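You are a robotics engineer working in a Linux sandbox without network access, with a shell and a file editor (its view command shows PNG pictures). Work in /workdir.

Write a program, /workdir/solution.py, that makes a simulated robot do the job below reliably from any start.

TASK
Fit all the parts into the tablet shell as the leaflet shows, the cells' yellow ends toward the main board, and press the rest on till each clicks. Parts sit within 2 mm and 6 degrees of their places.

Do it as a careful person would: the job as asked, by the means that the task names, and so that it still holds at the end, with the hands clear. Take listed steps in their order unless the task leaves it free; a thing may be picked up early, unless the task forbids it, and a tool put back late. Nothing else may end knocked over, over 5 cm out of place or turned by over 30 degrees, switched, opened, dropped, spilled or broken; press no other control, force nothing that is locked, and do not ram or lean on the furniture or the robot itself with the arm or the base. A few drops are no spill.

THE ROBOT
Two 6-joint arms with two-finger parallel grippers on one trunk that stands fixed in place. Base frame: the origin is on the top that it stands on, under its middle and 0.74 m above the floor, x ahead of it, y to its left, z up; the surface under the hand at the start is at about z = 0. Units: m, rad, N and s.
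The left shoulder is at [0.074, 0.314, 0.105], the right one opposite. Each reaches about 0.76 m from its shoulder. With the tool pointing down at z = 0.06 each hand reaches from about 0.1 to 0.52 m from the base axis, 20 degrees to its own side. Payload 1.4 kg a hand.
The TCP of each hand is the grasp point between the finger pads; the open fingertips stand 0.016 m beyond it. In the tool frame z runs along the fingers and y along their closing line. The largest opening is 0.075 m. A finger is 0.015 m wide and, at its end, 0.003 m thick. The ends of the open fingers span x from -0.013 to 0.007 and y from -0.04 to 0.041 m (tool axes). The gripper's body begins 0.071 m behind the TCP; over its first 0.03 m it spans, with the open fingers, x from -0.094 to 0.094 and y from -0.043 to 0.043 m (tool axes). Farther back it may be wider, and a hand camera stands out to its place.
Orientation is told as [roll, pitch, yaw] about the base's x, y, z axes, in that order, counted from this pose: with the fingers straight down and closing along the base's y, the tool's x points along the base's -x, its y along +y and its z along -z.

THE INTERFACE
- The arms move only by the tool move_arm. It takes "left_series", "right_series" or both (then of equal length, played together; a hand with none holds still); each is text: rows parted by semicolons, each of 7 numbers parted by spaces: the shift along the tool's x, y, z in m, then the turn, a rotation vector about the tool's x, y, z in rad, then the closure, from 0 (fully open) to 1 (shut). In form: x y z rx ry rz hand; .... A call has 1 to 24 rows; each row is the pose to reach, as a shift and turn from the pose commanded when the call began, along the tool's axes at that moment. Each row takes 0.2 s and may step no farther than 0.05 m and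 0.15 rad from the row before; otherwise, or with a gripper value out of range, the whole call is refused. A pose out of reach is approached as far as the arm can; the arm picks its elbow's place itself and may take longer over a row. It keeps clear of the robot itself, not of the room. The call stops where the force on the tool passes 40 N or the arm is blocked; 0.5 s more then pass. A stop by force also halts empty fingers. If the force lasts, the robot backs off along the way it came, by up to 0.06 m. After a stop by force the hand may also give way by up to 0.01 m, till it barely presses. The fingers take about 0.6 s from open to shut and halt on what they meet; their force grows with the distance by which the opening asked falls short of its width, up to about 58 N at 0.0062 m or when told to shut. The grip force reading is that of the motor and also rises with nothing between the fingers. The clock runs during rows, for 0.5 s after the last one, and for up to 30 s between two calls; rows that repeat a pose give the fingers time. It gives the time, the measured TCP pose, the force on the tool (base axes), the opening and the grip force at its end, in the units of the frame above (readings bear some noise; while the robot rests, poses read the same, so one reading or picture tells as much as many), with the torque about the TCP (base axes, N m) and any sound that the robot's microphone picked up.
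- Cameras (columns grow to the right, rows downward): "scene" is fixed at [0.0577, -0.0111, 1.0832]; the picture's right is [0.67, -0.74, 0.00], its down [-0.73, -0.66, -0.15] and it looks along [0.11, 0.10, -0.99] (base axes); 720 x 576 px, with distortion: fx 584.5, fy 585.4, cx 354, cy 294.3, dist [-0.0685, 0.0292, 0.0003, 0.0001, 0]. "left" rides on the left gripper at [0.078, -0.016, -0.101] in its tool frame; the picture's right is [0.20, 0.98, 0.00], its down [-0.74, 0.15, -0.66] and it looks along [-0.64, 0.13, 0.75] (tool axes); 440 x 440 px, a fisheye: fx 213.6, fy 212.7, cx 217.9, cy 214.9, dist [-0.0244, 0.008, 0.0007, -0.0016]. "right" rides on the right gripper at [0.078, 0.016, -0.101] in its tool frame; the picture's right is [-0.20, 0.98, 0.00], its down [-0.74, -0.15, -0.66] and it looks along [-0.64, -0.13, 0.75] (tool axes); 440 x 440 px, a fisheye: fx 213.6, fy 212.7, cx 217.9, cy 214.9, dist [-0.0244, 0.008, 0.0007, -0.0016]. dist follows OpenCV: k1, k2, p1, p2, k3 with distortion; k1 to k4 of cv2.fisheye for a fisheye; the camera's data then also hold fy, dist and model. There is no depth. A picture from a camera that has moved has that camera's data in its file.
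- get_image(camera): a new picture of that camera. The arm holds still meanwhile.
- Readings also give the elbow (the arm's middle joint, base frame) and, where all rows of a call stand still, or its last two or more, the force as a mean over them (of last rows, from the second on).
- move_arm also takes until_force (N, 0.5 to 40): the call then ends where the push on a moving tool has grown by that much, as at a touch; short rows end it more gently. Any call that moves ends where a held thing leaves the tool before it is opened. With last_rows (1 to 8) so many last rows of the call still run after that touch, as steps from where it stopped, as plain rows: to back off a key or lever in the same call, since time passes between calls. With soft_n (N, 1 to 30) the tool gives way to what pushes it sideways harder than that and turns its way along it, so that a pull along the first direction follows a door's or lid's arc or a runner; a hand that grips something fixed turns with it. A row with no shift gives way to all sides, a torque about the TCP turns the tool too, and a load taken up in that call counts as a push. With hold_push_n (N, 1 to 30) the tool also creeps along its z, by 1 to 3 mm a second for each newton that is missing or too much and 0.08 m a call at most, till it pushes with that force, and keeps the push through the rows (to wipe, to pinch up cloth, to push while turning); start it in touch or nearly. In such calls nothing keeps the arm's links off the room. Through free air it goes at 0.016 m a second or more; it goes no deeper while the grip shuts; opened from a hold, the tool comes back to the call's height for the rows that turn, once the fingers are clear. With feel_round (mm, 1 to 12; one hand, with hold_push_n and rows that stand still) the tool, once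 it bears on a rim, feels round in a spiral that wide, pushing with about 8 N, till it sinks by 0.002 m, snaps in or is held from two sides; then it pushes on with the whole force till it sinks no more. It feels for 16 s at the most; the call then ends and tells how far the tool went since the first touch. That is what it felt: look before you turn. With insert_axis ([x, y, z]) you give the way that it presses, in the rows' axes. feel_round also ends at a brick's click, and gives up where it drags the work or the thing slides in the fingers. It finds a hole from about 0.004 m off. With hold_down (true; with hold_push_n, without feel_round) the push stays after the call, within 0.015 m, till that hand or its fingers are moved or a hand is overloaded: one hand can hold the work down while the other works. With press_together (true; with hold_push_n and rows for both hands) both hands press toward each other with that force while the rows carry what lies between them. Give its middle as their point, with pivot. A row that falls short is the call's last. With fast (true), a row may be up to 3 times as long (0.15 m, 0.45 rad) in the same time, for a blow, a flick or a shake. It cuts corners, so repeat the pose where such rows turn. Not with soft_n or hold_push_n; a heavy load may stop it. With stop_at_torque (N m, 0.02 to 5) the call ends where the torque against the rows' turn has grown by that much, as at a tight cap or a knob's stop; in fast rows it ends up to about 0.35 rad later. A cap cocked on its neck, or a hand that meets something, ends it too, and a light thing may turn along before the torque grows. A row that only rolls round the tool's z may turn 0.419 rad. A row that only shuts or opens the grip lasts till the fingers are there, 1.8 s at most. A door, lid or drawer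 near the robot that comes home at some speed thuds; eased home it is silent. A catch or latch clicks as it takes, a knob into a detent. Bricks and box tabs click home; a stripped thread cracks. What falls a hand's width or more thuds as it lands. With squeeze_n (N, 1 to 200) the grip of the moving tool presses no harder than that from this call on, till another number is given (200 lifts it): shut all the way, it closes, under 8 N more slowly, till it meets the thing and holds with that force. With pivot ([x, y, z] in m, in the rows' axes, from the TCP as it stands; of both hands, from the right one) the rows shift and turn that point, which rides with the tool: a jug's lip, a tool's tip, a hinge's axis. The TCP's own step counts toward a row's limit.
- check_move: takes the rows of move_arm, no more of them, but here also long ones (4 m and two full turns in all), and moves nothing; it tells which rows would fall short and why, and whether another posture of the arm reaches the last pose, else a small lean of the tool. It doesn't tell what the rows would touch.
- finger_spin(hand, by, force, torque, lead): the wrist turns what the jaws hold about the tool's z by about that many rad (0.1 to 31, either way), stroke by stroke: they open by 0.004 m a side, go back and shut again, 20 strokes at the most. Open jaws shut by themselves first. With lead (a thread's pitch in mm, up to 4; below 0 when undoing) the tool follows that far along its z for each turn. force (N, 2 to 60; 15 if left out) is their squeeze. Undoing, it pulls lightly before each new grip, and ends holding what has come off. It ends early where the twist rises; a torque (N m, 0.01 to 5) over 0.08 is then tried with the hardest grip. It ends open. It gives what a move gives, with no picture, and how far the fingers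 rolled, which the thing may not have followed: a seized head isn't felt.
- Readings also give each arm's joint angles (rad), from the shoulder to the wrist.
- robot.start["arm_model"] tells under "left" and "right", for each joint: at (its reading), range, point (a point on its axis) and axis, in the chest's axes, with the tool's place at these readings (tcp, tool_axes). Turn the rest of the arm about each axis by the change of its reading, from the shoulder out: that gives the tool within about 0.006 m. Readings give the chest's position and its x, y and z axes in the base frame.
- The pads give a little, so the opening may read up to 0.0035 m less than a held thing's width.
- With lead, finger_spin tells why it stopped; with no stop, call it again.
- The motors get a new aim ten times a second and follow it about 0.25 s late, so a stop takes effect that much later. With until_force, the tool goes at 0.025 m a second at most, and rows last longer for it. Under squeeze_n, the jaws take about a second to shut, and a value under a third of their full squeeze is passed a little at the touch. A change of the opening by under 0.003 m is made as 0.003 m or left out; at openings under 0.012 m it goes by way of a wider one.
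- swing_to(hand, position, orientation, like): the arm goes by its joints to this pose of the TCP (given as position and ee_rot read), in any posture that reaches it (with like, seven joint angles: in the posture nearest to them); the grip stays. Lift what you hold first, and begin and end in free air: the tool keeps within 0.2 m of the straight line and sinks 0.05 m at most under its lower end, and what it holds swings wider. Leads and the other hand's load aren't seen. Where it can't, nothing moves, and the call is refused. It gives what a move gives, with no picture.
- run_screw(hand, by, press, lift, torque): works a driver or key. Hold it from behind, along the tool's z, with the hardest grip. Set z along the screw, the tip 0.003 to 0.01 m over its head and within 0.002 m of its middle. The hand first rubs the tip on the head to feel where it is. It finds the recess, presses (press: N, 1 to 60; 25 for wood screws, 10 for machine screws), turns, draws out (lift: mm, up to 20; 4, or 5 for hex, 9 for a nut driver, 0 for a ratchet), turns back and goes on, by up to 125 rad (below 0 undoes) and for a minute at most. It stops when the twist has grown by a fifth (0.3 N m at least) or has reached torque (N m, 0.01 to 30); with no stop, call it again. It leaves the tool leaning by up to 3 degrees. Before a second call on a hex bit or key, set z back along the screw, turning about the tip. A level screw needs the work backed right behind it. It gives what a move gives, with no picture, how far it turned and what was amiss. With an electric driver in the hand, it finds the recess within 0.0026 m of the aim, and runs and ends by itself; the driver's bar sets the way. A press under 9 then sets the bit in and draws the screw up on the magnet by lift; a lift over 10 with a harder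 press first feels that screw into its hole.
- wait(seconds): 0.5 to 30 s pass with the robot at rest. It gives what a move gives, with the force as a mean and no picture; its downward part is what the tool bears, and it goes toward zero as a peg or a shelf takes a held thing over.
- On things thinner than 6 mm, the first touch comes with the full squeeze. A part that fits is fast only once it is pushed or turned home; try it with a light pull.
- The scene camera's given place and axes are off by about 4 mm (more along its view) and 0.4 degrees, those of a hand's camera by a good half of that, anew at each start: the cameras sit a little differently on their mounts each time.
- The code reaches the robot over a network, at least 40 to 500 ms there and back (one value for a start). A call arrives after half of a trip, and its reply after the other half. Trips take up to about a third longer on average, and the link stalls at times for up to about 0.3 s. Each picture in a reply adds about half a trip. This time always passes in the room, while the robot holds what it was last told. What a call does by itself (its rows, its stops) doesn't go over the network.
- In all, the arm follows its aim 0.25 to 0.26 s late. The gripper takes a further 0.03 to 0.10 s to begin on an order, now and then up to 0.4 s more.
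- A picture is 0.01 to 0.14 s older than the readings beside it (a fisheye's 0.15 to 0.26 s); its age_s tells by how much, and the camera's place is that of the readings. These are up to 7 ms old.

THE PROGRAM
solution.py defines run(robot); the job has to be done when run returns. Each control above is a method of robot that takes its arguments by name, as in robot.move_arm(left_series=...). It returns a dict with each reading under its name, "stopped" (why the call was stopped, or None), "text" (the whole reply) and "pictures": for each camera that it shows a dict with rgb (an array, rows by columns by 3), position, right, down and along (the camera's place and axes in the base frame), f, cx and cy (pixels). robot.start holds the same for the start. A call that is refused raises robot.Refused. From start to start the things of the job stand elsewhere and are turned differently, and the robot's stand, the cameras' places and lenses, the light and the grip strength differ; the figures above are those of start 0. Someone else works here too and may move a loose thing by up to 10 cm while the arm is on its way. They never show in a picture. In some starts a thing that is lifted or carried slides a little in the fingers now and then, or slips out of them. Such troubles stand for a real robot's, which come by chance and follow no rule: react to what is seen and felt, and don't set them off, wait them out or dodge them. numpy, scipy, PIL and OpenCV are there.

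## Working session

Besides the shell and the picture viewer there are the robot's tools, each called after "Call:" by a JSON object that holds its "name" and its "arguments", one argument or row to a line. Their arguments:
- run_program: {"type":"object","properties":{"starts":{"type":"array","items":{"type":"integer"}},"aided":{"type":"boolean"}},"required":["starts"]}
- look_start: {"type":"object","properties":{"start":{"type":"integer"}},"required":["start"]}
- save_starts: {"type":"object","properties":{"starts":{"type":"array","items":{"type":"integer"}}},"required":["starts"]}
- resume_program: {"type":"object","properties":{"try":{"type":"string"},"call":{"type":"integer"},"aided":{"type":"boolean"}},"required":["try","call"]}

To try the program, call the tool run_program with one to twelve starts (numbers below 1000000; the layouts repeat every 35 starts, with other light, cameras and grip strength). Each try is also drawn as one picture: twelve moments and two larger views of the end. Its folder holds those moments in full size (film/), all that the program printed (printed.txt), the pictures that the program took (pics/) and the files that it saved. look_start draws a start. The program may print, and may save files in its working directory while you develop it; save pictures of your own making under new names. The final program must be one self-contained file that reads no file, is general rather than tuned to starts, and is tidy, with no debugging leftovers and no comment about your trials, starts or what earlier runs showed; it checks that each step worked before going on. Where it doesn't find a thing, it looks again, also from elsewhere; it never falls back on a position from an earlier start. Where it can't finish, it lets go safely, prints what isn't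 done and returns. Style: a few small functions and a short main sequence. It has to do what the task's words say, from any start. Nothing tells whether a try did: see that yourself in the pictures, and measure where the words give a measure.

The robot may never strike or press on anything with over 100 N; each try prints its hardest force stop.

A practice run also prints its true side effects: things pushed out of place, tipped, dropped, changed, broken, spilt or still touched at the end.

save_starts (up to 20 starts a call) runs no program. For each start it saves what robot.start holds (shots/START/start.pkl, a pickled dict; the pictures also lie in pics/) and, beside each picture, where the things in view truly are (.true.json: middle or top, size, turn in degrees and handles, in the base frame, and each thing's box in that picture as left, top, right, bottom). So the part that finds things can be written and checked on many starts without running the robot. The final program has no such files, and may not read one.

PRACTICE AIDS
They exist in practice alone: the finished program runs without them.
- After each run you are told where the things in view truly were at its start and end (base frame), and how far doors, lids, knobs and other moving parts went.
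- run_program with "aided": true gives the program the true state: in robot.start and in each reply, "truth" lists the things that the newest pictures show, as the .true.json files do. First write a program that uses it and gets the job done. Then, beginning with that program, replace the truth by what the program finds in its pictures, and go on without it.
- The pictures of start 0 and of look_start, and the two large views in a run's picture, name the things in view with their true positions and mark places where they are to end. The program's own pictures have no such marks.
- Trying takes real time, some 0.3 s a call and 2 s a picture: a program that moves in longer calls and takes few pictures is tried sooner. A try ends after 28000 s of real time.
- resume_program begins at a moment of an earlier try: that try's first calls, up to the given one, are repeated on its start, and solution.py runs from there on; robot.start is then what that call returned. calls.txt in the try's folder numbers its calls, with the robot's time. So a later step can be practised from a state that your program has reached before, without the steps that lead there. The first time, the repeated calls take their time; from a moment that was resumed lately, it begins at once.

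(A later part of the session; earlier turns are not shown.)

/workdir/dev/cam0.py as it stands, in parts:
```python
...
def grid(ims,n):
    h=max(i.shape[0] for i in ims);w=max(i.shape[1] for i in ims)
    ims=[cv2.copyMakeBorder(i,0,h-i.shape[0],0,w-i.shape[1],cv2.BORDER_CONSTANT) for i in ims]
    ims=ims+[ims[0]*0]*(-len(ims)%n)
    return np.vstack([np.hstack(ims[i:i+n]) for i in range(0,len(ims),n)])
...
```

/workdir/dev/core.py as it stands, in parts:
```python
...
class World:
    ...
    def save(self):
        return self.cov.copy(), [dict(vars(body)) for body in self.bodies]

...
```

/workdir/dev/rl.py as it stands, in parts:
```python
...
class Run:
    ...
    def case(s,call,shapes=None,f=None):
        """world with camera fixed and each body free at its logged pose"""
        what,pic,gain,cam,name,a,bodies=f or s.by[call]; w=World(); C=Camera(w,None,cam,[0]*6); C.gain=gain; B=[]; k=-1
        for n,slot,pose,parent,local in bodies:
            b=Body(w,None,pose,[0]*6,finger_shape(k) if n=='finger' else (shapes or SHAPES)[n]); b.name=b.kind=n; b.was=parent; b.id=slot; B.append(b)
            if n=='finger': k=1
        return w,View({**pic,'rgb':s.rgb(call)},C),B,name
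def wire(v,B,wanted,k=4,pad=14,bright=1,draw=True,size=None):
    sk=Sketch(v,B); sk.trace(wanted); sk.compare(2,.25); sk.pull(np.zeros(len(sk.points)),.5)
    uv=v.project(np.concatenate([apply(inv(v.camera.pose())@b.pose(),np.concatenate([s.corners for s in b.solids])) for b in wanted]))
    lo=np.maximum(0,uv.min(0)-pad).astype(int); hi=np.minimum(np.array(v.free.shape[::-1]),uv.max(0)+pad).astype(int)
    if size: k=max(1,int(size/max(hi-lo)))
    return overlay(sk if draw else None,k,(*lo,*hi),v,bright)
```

```bash
cd /workdir && awk '$1==607&&/PART/{p=1} p' runs/024_start140/log.txt | cut -c1-100 | head -40; cd dev; python3 - <<'E'
from rl import *
R=Run(24,144)
for c in range(26,35):
    n,k,r=R.calls[c-1]
    if not isinstance(r,str) and 'right_position' in r: print(c,n,r['right_position'],r['right_ee_rot'],r['right_joint angles'])
R=Run(24,140); cs=[c for c in R.by if c>607][:6]; print(cs)
ims=[wire(*(lambda w,v,B,n:(v,B,[b for b in B if b.name=='right tray']))(*R.case(c)),size=420,draw=0) for c in cs[:3]]
save('a',grid(ims,3))
E
```

```text
 607  866 PART short ribbon 0
 607  866   plan 3.7 left lean -0.30 (0, 0, np.False_) False [-40.   25.4  22.9]
 609  871    ! check_move ['left hand would fall short: row 8, 9 (row 8: the arm would meet the othe
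 609  871   plan 4.1 right lean -0.30 (1, 2, np.False_) False [-40.   25.4  22.9]
            . track right_tray 0.78 262
            . match short_ribbon 0.96 50 0.19 1.00 235 -188
            . match short_ribbon 0.96 53 0.19 1.00 235 -188
            . match short_ribbon 0.66 52 0.14 0.74 234 -193
            . match short_ribbon 0.68 49 0.14 0.74 234 -192
            . match short_ribbon 0.85 38 0.50 0.59 236 -187
            . match short_ribbon 0.38 23 0.00 0.00 249 -143
            . track shell 0.67 288
            . match short_ribbon 0.71 57 0.91 0.83 236 -188
            . match short_ribbon 0.41 38 0.86 0.52 356 -182
            . match short_ribbon 0.44 38 0.94 0.49 354 -175
            . match short_ribbon 0.44 51 0.00 0.88 255 -131
            . track right_tray 0.73 292
            . match short_ribbon 0.36 57 0.84 0.84 236 -184
            . match short_ribbon 0.59 28 0.36 0.63 353 -213
            . match short_ribbon 0.39 37 0.94 0.47 359 -175
            . match short_ribbon 0.59 33 0.37 0.63 353 -207
            . track shell 0.67 360
            . match short_ribbon 0.44 53 0.34 0.58 230 -192
            . match short_ribbon 0.45 39 0.93 0.34 346 -215
            . match short_ribbon 0.44 38 0.91 0.59 350 -190
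            . match short_ribbon 0.67 26 0.10 0.16 355 -212
            . match short_ribbon 0.17 46 0.00 0.00 246 -128
            . track right_tray 0.73 247
            . match short_ribbon 0.65 45 0.96 1.00 235 -188
            . match short_ribbon 0.65 30 0.90 0.59 350 -212
            . match short_ribbon 0.58 30 0.90 0.27 350 -210
            . match short_ribbon 0.35 25 0.05 0.50 363 -191
            . match short_ribbon 0.41 31 0.08 0.43 362 -164
            . track right_tray 0.73 241
            . match short_ribbon 0.21 51 0.36 0.91 228 -192
            . match short_ribbon 0.21 13 0.15 0.00 345 -208
            . match short_ribbon 0.68 27 0.14 0.55 356 -193
            . match short_ribbon 0.62 23 0.14 0.53 355 -203
            . match short_ribbon 0.61 30 0.14 0.38 364 -163
            . match short_ribbon 0.29 20 0.00 0.00 362 -167
28 move_arm [0.2359, -0.3319, 0.1601] [-0.002, 0.007, -0.159] [-0.173, -0.173, 0.0, 1.845, 1.477, 1.573, -0.014]
30 move_arm [0.2358, -0.332, 0.1601] [-0.002, 0.007, -0.159] [-0.173, -0.173, 0.0, 1.845, 1.477, 1.573, -0.014]
31 move_arm [0.1802, -0.428, 0.147] [0.002, 0.007, -0.805] [-0.817, -0.19, 0.0, 1.911, 1.429, 1.569, -0.012]
32 swing_to [0.1804, -0.4271, 0.1473] [0.002, 0.01, -0.801] [-0.812, -0.188, 0.0, 1.909, 1.431, 1.569, -0.01]
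33 move_arm [0.2346, -0.331, 0.1579] [0.009, 0.004, -0.162] [-0.18, -0.182, 0.0, 1.859, 1.468, 1.562, -0.016]
[613, 615, 617, 619, 621, 623]
```

View /workdir/v/a.png

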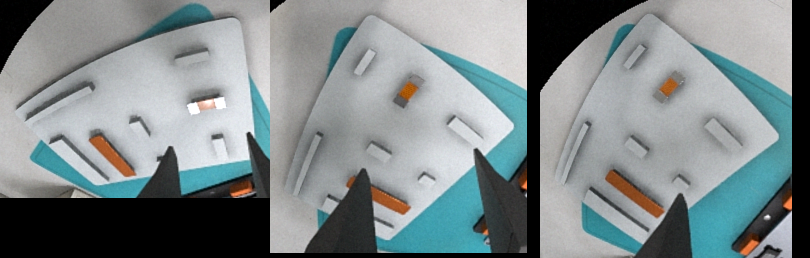

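```bash
cd /workdir; wc -l src/*.py exp/main.py; cat build.py; cat ed.py
```

```text
  103 src/p1_geometry.py
  133 src/p2_shapes.py
   77 src/p3_belief.py
  271 src/p4_vision.py
   58 src/p4b_search.py
  238 src/p5_arm.py
  266 src/p6_bench.py
  131 src/p7_plan.py
  211 src/p8_job.py
   25 exp/main.py
 1513 total
import sys,glob
core=''.join(open(f).read() for f in sorted(glob.glob('/workdir/src/p*.py')))
open('/workdir/dev/core.py','w').write(core)
if len(sys.argv)>1:
    open('/workdir/solution.py','w').write(core+'\n\n'+''.join(open(f).read() for f in sys.argv[1:]))
G='/workdir/src/p1_geometry.py'; S='/workdir/src/p2_shapes.py'; W='/workdir/src/p3_belief.py'; V='/workdir/src/p4_vision.py'; F='/workdir/src/p4b_search.py'
A='/workdir/src/p5_arm.py'; B='/workdir/src/p6_bench.py'; P='/workdir/src/p7_plan.py'; J='/workdir/src/p8_job.py'
def sub(p,a,b,n=1):
    s=open(p).read(); assert a in s,(p,a); open(p,'w').write(s.replace(a,b,n))
def between(p,a,b,new):
    s=open(p).read(); i=s.index(a); j=s.index(b,i) if b else len(s); open(p,'w').write(s[:i]+new+s[j:])
```

```bash
cd /workdir; cat src/p1*.py src/p2*.py
```

```text
import collections
import contextlib
import copy
import itertools
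import re
import time

import cv2
import numpy as np
from numpy.linalg import inv, norm
from scipy import fft, optimize
from scipy.spatial.transform import Rotation

MM = 1e-3


# ---------------------------------------------------------------- geometry

def frame(shift=(0, 0, 0), turn=(0, 0, 0)):
    """4 x 4 pose from a shift and a rotation vector or matrix."""
    pose = np.eye(4)
    pose[:3, :3] = turn if np.ndim(turn) == 2 else cv2.Rodrigues(np.array(turn, float))[0]
    pose[:3, 3] = shift
    return pose


def flat(x=0, y=0, z=0, yaw=0):
    return frame((x, y, z), (0, 0, yaw))


def twist(pose):
    """Shift and rotation vector of any number of poses."""
    turn = Rotation.from_matrix(pose[..., :3, :3].reshape(-1, 3, 3)).as_rotvec()
    return np.concatenate([pose[..., :3, 3], turn.reshape(*pose.shape[:-2], 3)], -1)


def untwist(step):
    return frame(step[:3], step[3:])


def apply(pose, points):
    return np.asarray(points) @ pose[:3, :3].T + pose[:3, 3]


def unit(v):
    return v / (norm(v, axis=-1, keepdims=True) + 1e-12)


def adjoint(pose):
    matrix = np.zeros((6, 6))
    matrix[:3, :3] = matrix[3:, 3:] = pose[:3, :3]
    matrix[:3, 3:] = np.cross(pose[:3, 3], pose[:3, :3].T).T
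    return matrix


def heading(pose):
    return np.arctan2(pose[1, 0], pose[0, 0])


def raised(pose, by):
    return flat(z=by) @ pose


YCC = np.array([[1 / 3, 1 / 3, 1 / 3], [.5, -.5, 0], [.25, .25, -.5]])


class Solid:
    """Convex solid between two rings of corners (mm), painted (red, green, blue, spread).

    edges names those to look for in pictures: t(op), b(ottom), v(ertical)."""

    def __init__(self, low, high, top, side=None, edges='tbv'):
        low, high = np.array(low) * MM, np.array(high) * MM
        next_low, next_high = np.roll(low, -1, 0), np.roll(high, -1, 0)
        self.corners = np.r_[low, high]
        self.normals = np.r_[[[0, 0, 1], [0, 0, -1]], unit(np.cross(next_low - low, high - low))]
        self.offsets = (self.normals @ self.corners.T).max(1)
        side = side or (*(.6 * np.array(top[:3])), .7 * top[3] + 12)
        paint = np.array([top] + [side] * (len(low) + 1), float)
        self.paint = np.c_[paint[:, :3] @ YCC.T, paint[:, 3]]
        self.face = np.minimum(np.arange(len(paint)), 5 if len(low) == 4 else 2)
        ends = {'t': (high, next_high), 'b': (low, next_low), 'v': (low, high)}
        self.edges = np.concatenate([np.stack(ends[k], 1) for k in edges] + [np.zeros((0, 2, 3))])

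    def moved(self, pose):
        solid = copy.copy(self)
        solid.corners, solid.offsets = apply(pose, self.corners), self.offsets + self.normals @ pose[:3, 3]
        return solid


def outline(width, length, radius=0):
    if not radius:
        return np.array([[1, 1], [-1, 1], [-1, -1], [1, -1]]) * (width / 2, length / 2)
    angle = (np.arange(16) + .5) * np.pi / 8
    ring = np.c_[np.cos(angle), np.sin(angle)]
    return np.sign(ring) * (width / 2 - radius, length / 2 - radius) + 1.013 * radius * ring


def box(x, y, width, length, bottom, top, paint, side=None, radius=0, edges=None):
    ring = outline(width, length, radius) + (x, y)
    if edges is None:
        edges = 'tb' if top - bottom > 2.5 else 't'
    return Solid(np.c_[ring, [bottom] * len(ring)], np.c_[ring, [top] * len(ring)], paint, side, edges)
# ---------------------------------------------------------------- shapes (mm), as the leaflet shows them

ALU, PATCH, BLACK, DARK = (130, 130, 137, 35), (88, 88, 93, 12), (38, 38, 40, 10), (55, 54, 54, 12)
WHITE, PAPER, STEEL, MESH = (180, 183, 183, 15), (205, 203, 195, 20), (150, 148, 145, 60), (115, 112, 112, 25)
GOLD, BLUE, GREEN, YELLOW = (190, 160, 70, 40), (35, 50, 100, 20), (35, 85, 55, 18), (205, 160, 45, 20)
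FILM, COPPER, ORANGE, RUBBER = (190, 110, 40, 20), (170, 85, 40, 35), (215, 105, 40, 20), (45, 44, 43, 10)
BOTH = -1, 1

# In the leaflet's order: the places in the shell, whose x runs to the right and y toward the main board.
SEATS = {
    'main board': [(0, 48, 19.3)],
    'charging board': [(0, -67, 18)],
    'cell': [(-40, -14, 18), (40, -14, 18)],
    'motor': [(-99, 0, 18)],
    'large camera': [(-70, 50, 18)],
    'small camera': [(70, 50, 18)],
    'speaker': [(99 * s, 48 * t, 18) for s in BOTH for t in BOTH],
    'long can': [(-24, 54, 21.9)],
    'short can': [(22, 54, 21.9)],
    'long ribbon': [(0, -13.3, 22.9)],
    'short ribbon': [(-40, 25.4, 22.9), (40, 25.4, 22.9)],
    'spreader': [(0, 54, 23.6)],
}

# The pedestals of the two trays, with the turn (degrees) of what lies on each.
STANDS = {
    'left tray': [('cell', -42, 75, 0), ('cell', 42, 75, 0), *[('speaker', x, -15, 0) for x in (-66, -22, 22, 66)],
                  ('motor', -50, -85, 0), ('large camera', 0, -85, 0), ('small camera', 50, -85, 0)],
    'right tray': [('main board', -22, 93, 0), ('spreader', -25, 37, 0), ('long can', 5, -13, 0),
                   ('short can', -55, -13, 0), ('charging board', -47.5, -81, 180), ('short ribbon', 18, -81, 0),
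                   ('short ribbon', 62, -81, 0), ('long ribbon', 65.5, 54, 0)],
}
STREWN = 'main board', 'cell'
SHINY = 'motor', 'large camera', 'small camera', 'long can', 'short can'
SYMMETRY = {'motor': 40, 'large camera': 4, 'small camera': 4, 'main board': 1, 'charging board': 1, 'cell': 1}


def socket(x, y, width, length, bottom, top):
    return [box(x, y, width, length, bottom, top, BLACK), box(x, y, 9.24, 2.08, top, top + .05, GOLD)]


def fence(x, width):
    return [box(x, 5.9, width, 16, 1.36, 2.79, STEEL), box(x, 5.9, width - 4.4, 11.6, 2.79, 2.84, BLACK)]


def lens(width, bottom, top):
    return box(0, 0, width, width, bottom, top, BLACK, BLACK, width / 2)


def ribbon(length):
    return [box(0, 0, 10, length - 15.8, .3, .7, FILM),
            *[box(0, s * (length - 7.9) / 2, 12, 7.9, 0, 2.2, STEEL, STEEL, edges='tb') for s in BOTH]]


SHAPES = {
    'main board': [box(0, 0, 104, 32, 0, 1.36, GREEN), *fence(-24, 30), *fence(22, 22),
                   *[solid for x in (-40, 0, 40) for solid in socket(x, -11.58, 11.77, 5.49, 1.36, 3.78)]],
    'charging board': [box(0, 0, 44, 16, 0, 1.84, BLUE), box(0, -4.5, 8.98, 6.79, 1.84, 4.79, STEEL),
                       *[box(17.93 * s, 0, 6.22, 11.2, 1.84, 4.42, DARK) for s in BOTH],
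                       *socket(0, 3.97, 11.78, 5.1, 1.84, 5)],
    'cell': [box(0, 0, 55, 66, 0, 4.87, STEEL, STEEL, edges='b'), box(0, -4.05, 53.97, 56.3, 4.87, 4.92, DARK, DARK),
             box(0, 28.16, 53.54, 8.48, 4.87, 4.97, YELLOW, YELLOW), box(0, -19.48, 53.97, 8.26, 4.87, 4.97, PAPER, PAPER)],
    'motor': [box(0, 0, 12, 12, 0, 4.55, GOLD, radius=6), box(0, 0, 4.99, 4.99, 4.55, 4.85, BLACK, radius=2.495)],
    'large camera': [box(0, 0, 15, 15, 0, 6.08, STEEL), lens(11.21, 6.08, 7.59)],
    'small camera': [box(0, 0, 11, 11, 0, 5.04, STEEL), lens(7.82, 5.04, 6.66)],
    'speaker': [box(0, 0, 20, 34, 0, 5.52, DARK, BLACK), box(0, 0, 14.4, 20.5, 5.52, 5.57, MESH)],
    'long can': [box(0, 0, 30, 16, 0, 1.7, STEEL, STEEL, edges='tb')],
    'short can': [box(0, 0, 22, 16, 0, 1.7, STEEL, STEEL, edges='tb')],
    'long ribbon': ribbon(108),
    'short ribbon': ribbon(30),
    'spreader': [box(0, 0, 80, 18, 0, 1.1, COPPER)],
}

# Where a part can be gripped: x, y, quarter turns of the hand, width, top of the gripped sides, lowest fingertip.
HANDLES = {
    'main board': [(x, -11.6, quarter, width, 3.8, 1.4) for x in (0, -40, 40) for quarter, width in enumerate((5.5, 11.8))]
                  + [(x, 0, 0, 32, 1.3, -9) for x in (0, -21, 21)],
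    'charging board': [(0, 0, 0, 16, 1.5, -9), (0, 4, 1, 11.8, 5, 1.9), (-9, 0, 0, 16, 1.5, -9), (9, 0, 0, 16, 1.5, -9)],
    'cell': [handle for s in (0, -12, 12) for handle in ((s, 0, 0, 66, 4.8, -9), (0, s, 1, 55, 4.8, -9))],
    'motor': [(0, 0, quarter / 2, 12, 4, -9) for quarter in range(4)],
    'large camera': [(0, 0, quarter, 15, 5, -9) for quarter in (0, 1)],
    'small camera': [(0, 0, quarter, 11, 4.5, -9) for quarter in (0, 1)],
    'speaker': [(0, 0, 0, 34, 5.5, -9), (0, 0, 1, 20, 5.5, -9)],
    'long can': [(0, 0, 0, 16, 1.7, -9), (0, 0, 1, 30, 1.7, -9)],
    'short can': [(0, 0, 0, 16, 1.7, -9), (0, 0, 1, 22, 1.7, -9)],
    'long ribbon': [(0, y, 1, 10, .7, -9) for y in (0, -22, 22)] + [(0, 50 * s, 1, 12, 2, -9) for s in BOTH],
    'short ribbon': [(0, 0, 1, 10, .7, -9), (0, 0, 0, 30, 2, -9), (0, -11, 1, 12, 2, -9), (0, 11, 1, 12, 2, -9)],
    'spreader': [(x, 0, 0, 18, 1, -9) for x in (0, -16, 16)],
}
PRESS = {'main board': [(0, 0), (-44, 4), (44, 4)], 'charging board': [(-9, 0), (9, 0)],
         'long ribbon': [(0, 0), (0, 20), (0, -20)], 'short ribbon': [(0, 0), (0, 4)], 'spreader': [(0, 0), (-16, 0), (16, 0)]}


def extent(name):
    return np.concatenate([solid.corners for solid in SHAPES[name]]).max(0)[:2] / MM


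def guides(name, x, y):
    """The mark on the shell's floor under a part, and the angles at its corners."""
    half = extent(name).round(1)
    (a, b), (along, across), top = half + .35, np.minimum(7, .6 * half), 21.1 if name == 'main board' else 20
    solids = [box(x, y, *(2 * half - 2), 18, 18.05, PATCH)]
    for s, t in itertools.product(BOTH, BOTH):
        solids += [box(x + s * (a + .75 - along / 2), y + t * (b + .75), along + 1.5, 1.5, 18, top, BLACK, BLACK, edges='t'),
                   box(x + s * (a + .75), y + t * (b - across / 2), 1.5, across, 18, top, BLACK, BLACK, edges='t')]
    return solids


def shell_shape():
    solids = [box(0, 0, 275, 139, 0, 10, DARK, edges='t'), box(0, 0, 244, 164, 16, 18, ALU, radius=10, edges='')]
    for s in BOTH:
        solids += [box(120.75 * s, 0, 2.5, 144, 16, 21.6, ALU, edges='t'), box(0, 80.75 * s, 224, 2.5, 16, 21.6, ALU, edges='t')]
        solids += [box(128 * s, 45 * t, 12, 30, 10, 20, ORANGE, edges='t') for t in BOTH]
    solids += [box(x, 48, 8, 28, 18, 19.3, ALU) for x in (-44, 0, 44)]
    return solids + [solid for name in SEATS for x, y, z in SEATS[name] if z < 20 for solid in guides(name, x, y)]


def tray_shape(stands):
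    return [box(0, 0, 170, 236, 0, 5.21, WHITE, radius=6.36, edges='t'),
            *[box(x, y, *(2 * extent(name).round(1) - 6), 5.21, 12, WHITE) for name, x, y, _ in stands]]


def finger_shape(side):
    cuts = [(-5.3, 5.35, .3, 2.75, -.8), (-16.7, 5.45, .2, 5.05, -13.9), (-30.1, 5.7, 1.1, 7.5, -28.2), (-42.4, 5.9, 4.2, 28.5, -78.8)]
    rings = [np.c_[outline(x1 - x0, y1 - y0) + ((x0 + x1) / 2, side * (y0 + y1) / 2), [z] * 4] for x0, x1, y0, y1, z in cuts]
    shape = [Solid(low, high, RUBBER, RUBBER, edges) for high, low, edges in zip(rings, rings[1:], ('tv', 'v', 'v'))]
    for solid in shape:
        solid.face[:] = 0
    shape[-1].edges[:, 0] = shape[-1].edges.mean(1)
    return shape


SHAPES.update({name: tray_shape(stands) for name, stands in STANDS.items()}, shell=shell_shape())
```

```bash
cd /workdir; cat src/p3*.py src/p4_vision.py src/p4b*.py
```

```text
# ---------------------------------------------------------------- belief

class World:
    """One Kalman filter over the poses of all bodies, each told relative to its parent."""

    def __init__(self):
        self.bodies, self.cov = [], np.zeros((0, 0))

    def jacobian(self, body, reference=None):
        """How the state moves a body, in its own axes, relative to another."""
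        matrix, back = np.zeros((6, len(self.cov))), inv(body.pose())
        for sign, end in ((1, body), (-1, reference)):
            for link in end.chain() if end else []:
                matrix[:, link.slot] += sign * adjoint(back @ link.pose()) @ link.basis
        return matrix

    def shift(self, change):
        for body in self.bodies:
            if change[body.slot].any():
                body.nudge(change[body.slot])

    def tie(self, body, reference, pose, spread):
        """Take in that a body has this pose relative to another; false if that is not believable."""
        slopes, miss = self.jacobian(body, reference), twist(inv(body.seen_from(reference)) @ pose)
        weight = inv(slopes @ self.cov @ slopes.T + np.diag(np.square(spread)) * MM ** 2)
        if miss @ weight @ miss > 40:
            return False
        gain = self.cov @ slopes.T @ weight
        self.shift(gain @ miss)
        self.cov = self.cov - gain @ slopes @ self.cov
        return True

    def save(self):
        return self.cov.copy(), [dict(vars(body)) for body in self.bodies]

    def restore(self, saved):
        self.cov = saved[0].copy()
        for body, fields in zip(self.bodies, saved[1]):
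            vars(body).update(fields)


class Body:
    basis = np.eye(6)

    def __init__(self, world, parent, local, spread, solids=()):
        self.world, self.solids = world, solids
        self.slot = slice(len(world.cov), len(world.cov) + 6)
        world.cov = np.pad(world.cov, (0, 6))
        world.bodies.append(self)
        self.put(parent, local, spread)

    def put(self, parent, local, spread):
        """Forget what was known; spread is along and about the body's axes (mm, mrad)."""
        self.parent, self.local = parent, local
        self.world.cov[self.slot] = self.world.cov[:, self.slot] = 0
        self.loosen(spread)

    def loosen(self, spread):
        self.world.cov[self.slot, self.slot] += np.diag(np.square(spread)) * MM ** 2

    def nudge(self, step):
        self.local = self.local @ untwist(step)

    def pose(self):
        return self.parent.pose() @ self.local if self.parent else self.local

    def seen_from(self, other):
        return inv(other.pose()) @ self.pose()

    def chain(self):
        return (self.parent.chain() if self.parent else []) + [self]


class Camera(Body):
    gain = None


# ---------------------------------------------------------------- fitting shapes to a picture

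TAPS = np.arange(-4., 5)
SPOTS = (np.arange(-19, 19) + .5) / 3
BLUR = np.exp(-.5 * ((TAPS[:, None] - SPOTS) / .9) ** 2).astype(np.float32)
BLUR /= BLUR.sum(1, keepdims=True)
RIDGE = (BLUR[:, 1:] + BLUR[:, :-1]) / 2
BEND = np.diff(BLUR)
CROSS = np.array([(-1, 0, 0), (0, -1, 0), (0, 0, 0), (0, 1, 0), (1, 0, 0)])
STAGES = [(6, .5, (2.5, 2, 1.5, 1.2, 1, .7, .7)), (3, .25, (1, .7, .7, .5, .5)), (2, .25, (.5, .4, .4, .4))]
TRUST, SOFT, CAP = .3, 2., 100
ANY = (120, 0, 0, 70)
RANDOM = np.random.default_rng(0)


def directions(image):
    """Per pixel, the doubled angle of the edge there as a vector, at most 1 long."""
    soft = cv2.GaussianBlur(image, (0, 0), .7)
    gx, gy = cv2.Sobel(soft, -1, 1, 0) / 8, cv2.Sobel(soft, -1, 0, 1) / 8
    weight = 1 / ((gx * gx + gy * gy).sum(2) + 25)
    return np.dstack([(gx * gx - gy * gy).sum(2) * weight, 2 * (gx * gy).sum(2) * weight])


class View:
    """A picture in brightness and two colour differences, with its lens."""

    def __init__(self, picture, camera):
        self.picture, self.camera, self.focal, self.known = picture, camera, picture['f'], None
        rgb = picture['rgb'].astype(np.float32)
        self.free = np.zeros(rgb.shape[:2], np.uint8)
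        self.free[2:-2, 2:-2] = 1
        if picture['model'] == 'fisheye':
            v, u = np.indices(self.free.shape)
            gripper = (v > 290) & (abs(u - picture['cx']) < 135)
            self.free[gripper | (np.hypot(u - picture['cx'], v - picture['cy']) > 219)] = 0
        if camera.gain is None:
            light = rgb[self.free > 0]
            low, high = np.percentile(light.min(1), (60, 90))
            camera.gain = np.median(light[(low <= light.min(1)) & (light.min(1) <= high)], 0) / 182
        self.ycc = (rgb / camera.gain @ YCC.T).astype(np.float32)
        self.lines = directions(self.ycc * np.float32([1, 1.5, 1.5])) * self.free[..., None]

    def project(self, points):
        lens, (x, y, z) = self.picture, np.moveaxis(points, -1, 0)
        d = lens['dist']
        if lens['model'] == 'fisheye':
            r = np.hypot(x, y) + 1e-12
            angle = np.minimum(np.arctan2(r, z), 1.7)
            q = angle * angle
            k = angle * (1 + q * (d[0] + q * (d[1] + q * (d[2] + q * d[3])))) / r
            u, v = x * k, y * k
        else:
            x, y = x / np.maximum(z, MM), y / np.maximum(z, MM)
            q = np.minimum(x * x + y * y, 1.2)
            k = 1 + q * (d[0] + q * (d[1] + q * d[4]))
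            u = x * k + 2 * d[2] * x * y + d[3] * (q + 2 * x * x)
            v = y * k + 2 * d[3] * x * y + d[2] * (q + 2 * y * y)
        return np.stack([lens['f'] * u + lens['cx'], lens['fy'] * v + lens['cy']], -1).astype(np.float32)

    def sample(self, image, points, how=cv2.INTER_LINEAR):
        return cv2.remap(image, self.project(points), None, how)


class Sketch:
    """Solids as a camera sees them."""

    def __init__(self, view, bodies):
        self.view, self.bodies = view, bodies
        back = inv(view.camera.pose())
        self.poses = [back @ body.pose() for body in bodies]
        self.solids = [(b, solid) for b, body in enumerate(bodies) for solid in body.solids]
        self.paints = np.concatenate([[ANY]] + [solid.paint for _, solid in self.solids]).astype(np.float32)
        self.solid_of = np.concatenate([[-1]] + [[k] * len(s.paint) for k, (_, s) in enumerate(self.solids)])
        self.body_of = np.array([b for b, _ in self.solids] + [-1])[self.solid_of]
        self.cones = []
        for b, solid in self.solids:
            corners = unit(apply(self.poses[b], solid.corners))
            axis = unit(corners.sum(0))
            self.cones.append((axis, np.arccos(min(1, (corners @ axis).min()))))

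    def cast(self, rays, slack):
        """Face and depth that each ray meets; rays come in bundles slack px wide."""
        middle, rays, first = unit(rays[:, rays.shape[1] // 2]), rays.astype(np.float32), 1
        depth, face = np.full(rays.shape[:2], np.inf, np.float32), np.zeros(rays.shape[:2], int)
        for (b, solid), (axis, cone) in zip(self.solids, self.cones):
            near = np.flatnonzero(middle @ axis > np.cos(min(3, cone + slack / self.view.focal)))
            normals = solid.normals @ self.poses[b][:3, :3].T
            offsets = (solid.offsets + normals @ self.poses[b][:3, 3]).astype(np.float32)[:, None, None]
            front = offsets[:, 0, 0] < 0
            if len(near) and front.any():
                along = np.tensordot(normals.astype(np.float32), rays[near], (1, 2))
                enter = offsets[front] / np.minimum(along[front], -1e-9)
                leave = (offsets[~front] / np.maximum(along[~front], 1e-9)).min(0)
                hit = enter.max(0)
                i, j = np.nonzero((hit < leave) & (hit < depth[near]))
                depth[near[i], j] = hit[i, j]
                face[near[i], j] = first + solid.face[front][enter[:, i, j].argmax(0)]
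            first += len(solid.paint)
        return face, depth

    def trace(self, wanted):
        """Spread points over the wanted bodies' visible edges; false if there are none."""
        view = self.view
        lines = [apply(self.poses[b], s.edges[:None if self.bodies[b] in wanted else 0]) for b, s in self.solids]
        solid = np.repeat(np.arange(len(lines)), [len(line) for line in lines])
        lines = np.concatenate(lines)
        span = norm(unit(lines[:, 0]) - unit(lines[:, 1]), axis=1) * view.focal
        count = np.where(span < 1.5, 0, np.maximum(1, np.round(span / np.clip(span / 8, 3, 8)))).astype(int)
        i = np.repeat(np.arange(len(lines)), count)
        share = (np.arange(len(i)) - np.repeat(np.cumsum(count) - count, count) + .5) / count[i]
        run = lines[i, 1] - lines[i, 0]
        self.points = lines[i, 0] + run * share[:, None]
        self.across, self.length, solid = unit(np.cross(self.points, run)), span[i] / count[i], solid[i]
        if len(solid):
            keep = view.sample(view.free, self.rays(TAPS[[0, -1]]), cv2.INTER_NEAREST).all(1)
            self.points, self.across, self.length, solid = (a[keep] for a in (self.points, self.across, self.length, solid))
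        if len(solid):
            face, depth = self.cast(self.rays(np.array([-.1, .1])), 2)
            own = (self.solid_of[face] == solid[:, None]) & (abs(depth.T - norm(self.points, axis=1)).T < 2 * MM)
            keep = (face[:, 0] != face[:, 1]) & own.any(1)
            self.points, self.across, self.length, solid = (a[keep] for a in (self.points, self.across, self.length, solid))
        self.owner = np.array([b for b, _ in self.solids])[solid]
        self.used, self.which = np.unique(self.owner, return_inverse=True)
        return len(solid) > 0

    def rays(self, pixels):
        return unit(self.points)[:, None] + self.across[:, None] * pixels[:, None] / self.view.focal

    def motions(self, world):
        """How the state moves each traced body, in the camera's axes."""
        return np.concatenate([adjoint(self.poses[b]) @ world.jacobian(self.bodies[b], self.view.camera)
                               for b in self.used])

    def slopes(self, way):
        """How those motions move each point the given way in the picture (px)."""
        rows = np.zeros((len(way), len(self.used), 6))
        scale = self.view.focal / norm(self.points, axis=1)[:, None]
        rows[np.arange(len(way)), self.which] = np.c_[way, np.cross(self.points, way)] * scale
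        return rows.reshape(len(way), -1)

    def expect(self):
        """Mean colours across each edge point, and the weights of brightness and of hue."""
        face, depth = self.cast(self.rays(SPOTS), 8)
        paint = self.paints[face]
        mean = BLUR @ paint[..., :3]
        faces = BLUR @ ((face[:, :, None] == face[:, None]) * paint[..., 3:] ** 2) @ BLUR.T
        self.contrast = mean.var(1).sum(-1) + np.trace(faces, 0, 1, 2) / len(TAPS) - faces.mean((1, 2))
        front = self.body_of[np.where(depth[:, 1:] < depth[:, :-1], face[:, 1:], face[:, :-1])]
        jump = (face[:, 1:] != face[:, :-1]) * (abs(np.diff(paint[..., 0])) + paint[:, 1:, 3] + paint[:, :-1, 3])
        faces += (RIDGE * (jump * np.where(front != self.owner[:, None], 2, .1))[:, None] ** 2) @ RIDGE.T
        faces += (BEND * (SOFT * jump[:, None]) ** 2) @ BEND.T
        shade, grain = np.exp(-.5 * ((TAPS[:, None] - TAPS) / 4) ** 2), 6 * np.eye(len(TAPS))
        level, hue = mean[..., :1], mean[..., 1:]
        bright = faces + .04 * level @ level.transpose(0, 2, 1) + .01 * level.mean(1)[:, None] ** 2 * shade + grain
        tint = .1 * faces + .05 * hue @ hue.transpose(0, 2, 1) + 9 * shade + grain
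        return mean, inv(bright).astype(np.float32), inv(tint).astype(np.float32)

    def compare(self, reach, step):
        """Likelihood of each edge point lying at each shift across its edge."""
        view, (mean, bright, tint) = self.view, self.expect()
        rays = self.rays(np.arange(TAPS[0] - reach, TAPS[-1] + reach + 1e-6, step))
        along = np.cross(unit(self.points), self.across)[:, None] / view.focal
        seen = sum(view.sample(view.ycc, rays + side * along, cv2.INTER_CUBIC) for side in (-.8, .8)) / 2
        self.shifts = np.arange(-reach, reach + 1e-6, step)
        seen = seen[:, np.arange(len(self.shifts))[:, None] + np.round((TAPS - TAPS[0]) / step).astype(int)]
        miss = seen - mean[:, None]
        cost = sum(((miss[..., c] @ w) * miss[..., c]).sum(-1) for c, w in enumerate((bright, tint, tint)))
        contrast = np.minimum(seen.var(2).sum(-1), np.minimum(self.contrast / 4, CAP)[:, None])
        self.like = ((contrast + 20) / (cost + 12)) ** 6
        self.like /= self.like.max(1, keepdims=True)
        self.colours = seen[:, len(self.shifts) // 2].mean(1), mean.mean(1)

    def pull(self, shift, sigma):
        """Slope and curvature of each point's blurred log-likelihood, outliers discounted."""
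        miss = (self.shifts - shift[:, None]) / sigma
        mass = self.like * np.exp(-.5 * miss * miss)
        total = mass.sum(1) + 1e-9
        inlier = total / (total + .2 * sigma / (self.shifts[1] - self.shifts[0]) * self.like.mean(1))
        mean = (mass * miss).sum(1) / total
        self.good = inlier * np.clip(1 - (mass * miss * miss).sum(1) / total + mean * mean, .1, 1)
        return inlier * mean / sigma, self.good / sigma ** 2

    def support(self, *bodies):
        """Share of the bodies' edge points that lie on a matching edge, and their number."""
        own = np.isin(self.owner, [b for b, body in enumerate(self.bodies) if body in bodies])
        return (self.good[own] > .3).sum() / (own.sum() + 1), own.sum()

    def novelty(self, body, known):
        """Share of a body's matched edges that is left after those that another sketch explains as well."""
        hidden = Sketch(self.view, [body]).cast(known.rays(np.array([-1., 0, 1])), 3)[0].any(1)
        return max(0, 1 - known.length @ (hidden & (known.good > .3)) / (self.length @ (self.good > .3) + 1))

    def likeness(self, body):
        """How much of the body's visible surface, and of its worst large patch, has its colours; and how much is visible."""
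        view, b = self.view, self.bodies.index(body)
        corners, ticks = np.concatenate([solid.corners for solid in body.solids]), np.linspace(.05, .95, 20)
        grid = corners.min(0) + np.ptp(corners, axis=0) * [(x, y, .8) for x in ticks for y in ticks]
        rays = unit(apply(self.poses[b], grid))[:, None] + CROSS / view.focal
        face = self.cast(rays, 3)[0]
        middle, inside = face[:, 2], view.sample(view.free, rays, cv2.INTER_NEAREST).all(1)
        shown = (self.body_of[face] == b).all(1) & inside
        if shown.sum() < 20:
            return 0, 0
        seen, face = view.sample(view.ycc, rays)[shown, 2], face[shown]
        paint, blend = self.paints[face].mean(1), self.paints[face].std(1)
        light = np.clip(seen[:, :1] / paint[:, :1], .4, 1.5)
        hue = norm(seen[:, 1:] - light * paint[:, 1:3], axis=1) - norm(blend[:, 1:3], axis=1)
        alike = hue < 10 + .4 * light[:, 0] * norm(paint[:, 1:3], axis=1)
        alike &= abs(seen[:, 0] - paint[:, 0]) < 10 + 1.8 * paint[:, 3] + .3 * paint[:, 0] + blend[:, 0]
        count = np.bincount(face[:, 2])
        worst = min((np.bincount(face[:, 2], alike) / np.maximum(count, 1))[count >= 16], default=1)
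        colour = ((seen * paint[:, :3])[:, 1:].sum(1).mean() + 25) / ((light * paint[:, 1:3] ** 2).sum(1).mean() + 25)
        return alike.mean() * min(1, .2 + 2 * worst) * np.clip(2 * colour, 0, 1), (self.body_of[middle] == b).mean() * inside.mean()


def rough_fit(world, sketch, state, tries=1200):
    """Draw poses from their uncertainty and close in on those whose edges run along the picture's."""
    view, motions, sight = sketch.view, sketch.motions(world), unit(sketch.points)
    along, pixels = np.cross(sight, sketch.across), view.project(sight)
    value, vector = np.linalg.eigh(motions @ world.cov @ motions.T)
    vector, size = vector[:, value > 1e-10], np.sqrt(value[value > 1e-10])
    steps = [view.project(sight + way / view.focal) - pixels for way in (sketch.across, along)]
    flow = sum(step[:, :, None] * (sketch.slopes(way) @ (vector * size))[:, None]
               for step, way in zip(steps, (sketch.across, along))).reshape(2 * len(sight), -1)
    angle = 2 * np.arctan2(steps[1][:, 1], steps[1][:, 0])
    want = -np.c_[np.cos(angle), np.sin(angle)].astype(np.float32)
    now = vector.T @ motions @ state / size
    mean, cov, best = now, np.eye(len(now)), now[None]
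    for _ in range(8):
        spread = np.sqrt((flow @ cov * flow).sum() / len(flow))
        if spread < 1:
            break
        draws = np.r_[best[:1], RANDOM.multivariate_normal(mean, cov, tries, method='eigh')]
        spots = ((draws - now) @ flow.T).reshape(len(draws), -1, 2).astype(np.float32) + pixels
        lines = cv2.GaussianBlur(view.lines, (0, 0), np.clip(spread / 4, 1, 5))
        score = np.einsum('hij,ij->h', cv2.remap(lines, spots, None, cv2.INTER_NEAREST), want)
        best = draws[np.argsort(-score)[:tries // 50]]
        mean, cov = best.mean(0), .15 * cov + 1.2 * np.atleast_2d(np.cov(best.T))
    return world.cov @ motions.T @ (vector / size) @ best[:5].mean(0)


def fit(world, view, bodies, wanted, rough=1, stages=STAGES):
    """Update the belief so that the wanted bodies' edges match the picture; the other bodies only hide them."""
    state = np.zeros(len(world.cov))
    for stage in [None] * rough + stages:
        sketch = Sketch(view, bodies)
        if not sketch.trace(wanted):
            world.shift(-state)
            return None
        if stage is None:
            new = rough_fit(world, sketch, state)
        else:
            sketch.compare(*stage[:2])
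            motions, slopes = sketch.motions(world), sketch.slopes(sketch.across)
            gain, now, shift = world.cov @ motions.T, motions @ state, np.zeros(len(slopes))
            prior = motions @ gain
            for sigma in stage[2]:
                slope, weight = sketch.pull(shift, sigma)
                info = TRUST * (slopes.T * weight) @ slopes
                solve = inv(np.eye(len(prior)) + info @ prior)
                answer = solve @ (TRUST * slopes.T @ (slope + weight * shift) + info @ now)
                shift = slopes @ (prior @ answer - now)
            new = gain @ answer
        world.shift(new - state)
        state = new
    world.cov -= gain @ solve @ info @ gain.T
    world.cov = (world.cov + world.cov.T) / 2
    sketch.shift = shift
    return sketch


# ---------------------------------------------------------------- searching a picture

def top_view(view, centre, reach, pitch, height):
    """The picture laid onto a level square, and where it shows anything."""
    ticks = (np.arange(4 * round(reach / pitch)) - .5) * pitch / 2 - reach
    grid = np.stack(np.broadcast_arrays(centre[0] + ticks, centre[1] + ticks[:, None], height), -1)
    points = apply(inv(view.camera.pose()), grid)
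    shown = view.sample(view.free, points, cv2.INTER_NEAREST) * (unit(points)[..., 2] > .3)
    image = cv2.resize(view.sample(view.ycc, points), None, None, .5, .5, cv2.INTER_AREA)
    return image, cv2.erode(shown, np.ones((7, 7)))[::2, ::2].astype(np.float32)


def stencil(solids, yaw, pitch):
    """Colours of the solids from above, their weights, and the edges' directions."""
    half = int(max(norm(solid.corners[:, :2], axis=1).max() for solid in solids) / pitch) + 3
    image = np.zeros((6 * half + 3, 6 * half + 3, 5), np.float32)
    faces = np.zeros(image.shape[:2], np.uint8)
    solids = sorted(solids, key=lambda solid: solid.offsets[0])
    for k, solid in enumerate(solids):
        ring = apply(flat(yaw=yaw), solid.corners[len(solid.corners) // 2:])[:, :2] * 3 / pitch + 3 * half + 1
        cv2.fillConvexPoly(faces, np.round(ring * 16).astype(np.int32), k + 1, cv2.LINE_8, 4)
    paints = np.array([(0, 0, 0, 0, 0)] + [(*solid.paint[0], 1) for solid in solids], np.float32)
    image = paints[faces]
    colour, spread, cover = [cv2.resize(image[..., c], None, None, 1 / 3, 1 / 3, cv2.INTER_AREA) for c in (slice(3), 3, 4)]
    colour, spread = colour / np.maximum(cover, .1)[..., None], spread / np.maximum(cover, .1)
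    unrest = (cv2.dilate(colour, None) - cv2.erode(colour, None)).max(2)
    weight = (cover > .99) / (spread ** 2 + (unrest / 4) ** 2 + 150)
    return colour, weight / weight.sum(), directions(np.dstack([colour * cover[..., None], 60 * cover]))


def search(view, solids, centre, reach, pitch, height, yaws=(0, 2 * np.pi), most=20):
    """The likeliest level poses of a shape within reach of a place, by its edges and colours."""
    top = max(solid.offsets[0] for solid in solids)
    size = max(norm(solid.corners[:, :2], axis=1).max() for solid in solids)
    reach = round((reach + size) / pitch) * pitch
    image, shown = top_view(view, centre, reach, pitch, height + top)
    scale, shape = np.float32([1, 2, 2]), [fft.next_fast_len(len(image), True)] * 2
    spectrum = lambda layers: fft.rfft2(np.moveaxis(layers, 2, 0).astype(np.float32), shape)
    layers = np.dstack([directions(image), image * scale, ((image * scale) ** 2).sum(2), shown]) * shown[..., None]
    layers, best, angle = spectrum(layers), np.full(shape, -9.), np.zeros(shape)
    for yaw in np.arange(*yaws, min(.2, 1.6 * pitch / size)):
        colour, weight, lines = stencil(solids, yaw, pitch)
        colour, half = colour * scale, len(weight) // 2
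        own = spectrum(np.dstack([lines / norm(lines, axis=2).sum(), colour * weight[..., None], weight,
                                  (colour ** 2).sum(2) * weight])).conj()
        both = own * layers
        sums = [both[:2].sum(0), both[2:5].sum(0), both[5], both[6], own[5] * layers[6]]
        edges, cross, seen, drawn, share = np.roll(fft.irfft2(np.array(sums), shape), (half, half), (1, 2))
        light = np.clip(cross / np.maximum(drawn, 1), .6, 1.5)
        cost = np.maximum(0, seen / light ** 2 - 2 * cross / light + drawn) / np.maximum(share, .01)
        score = edges - cost / (cost + 1500) - (share < .5)
        angle[score > best], best = yaw, np.maximum(score, best)
    peaks = np.argwhere((best == cv2.dilate(best, np.ones((7, 7)))) & (best > -.6))
    peaks = sorted(map(tuple, peaks), key=lambda peak: -best[peak])[:most]
    return [(best[v, u], flat(centre[0] + u * pitch - reach, centre[1] + v * pitch - reach, height, angle[v, u]))
            for v, u in peaks]
```

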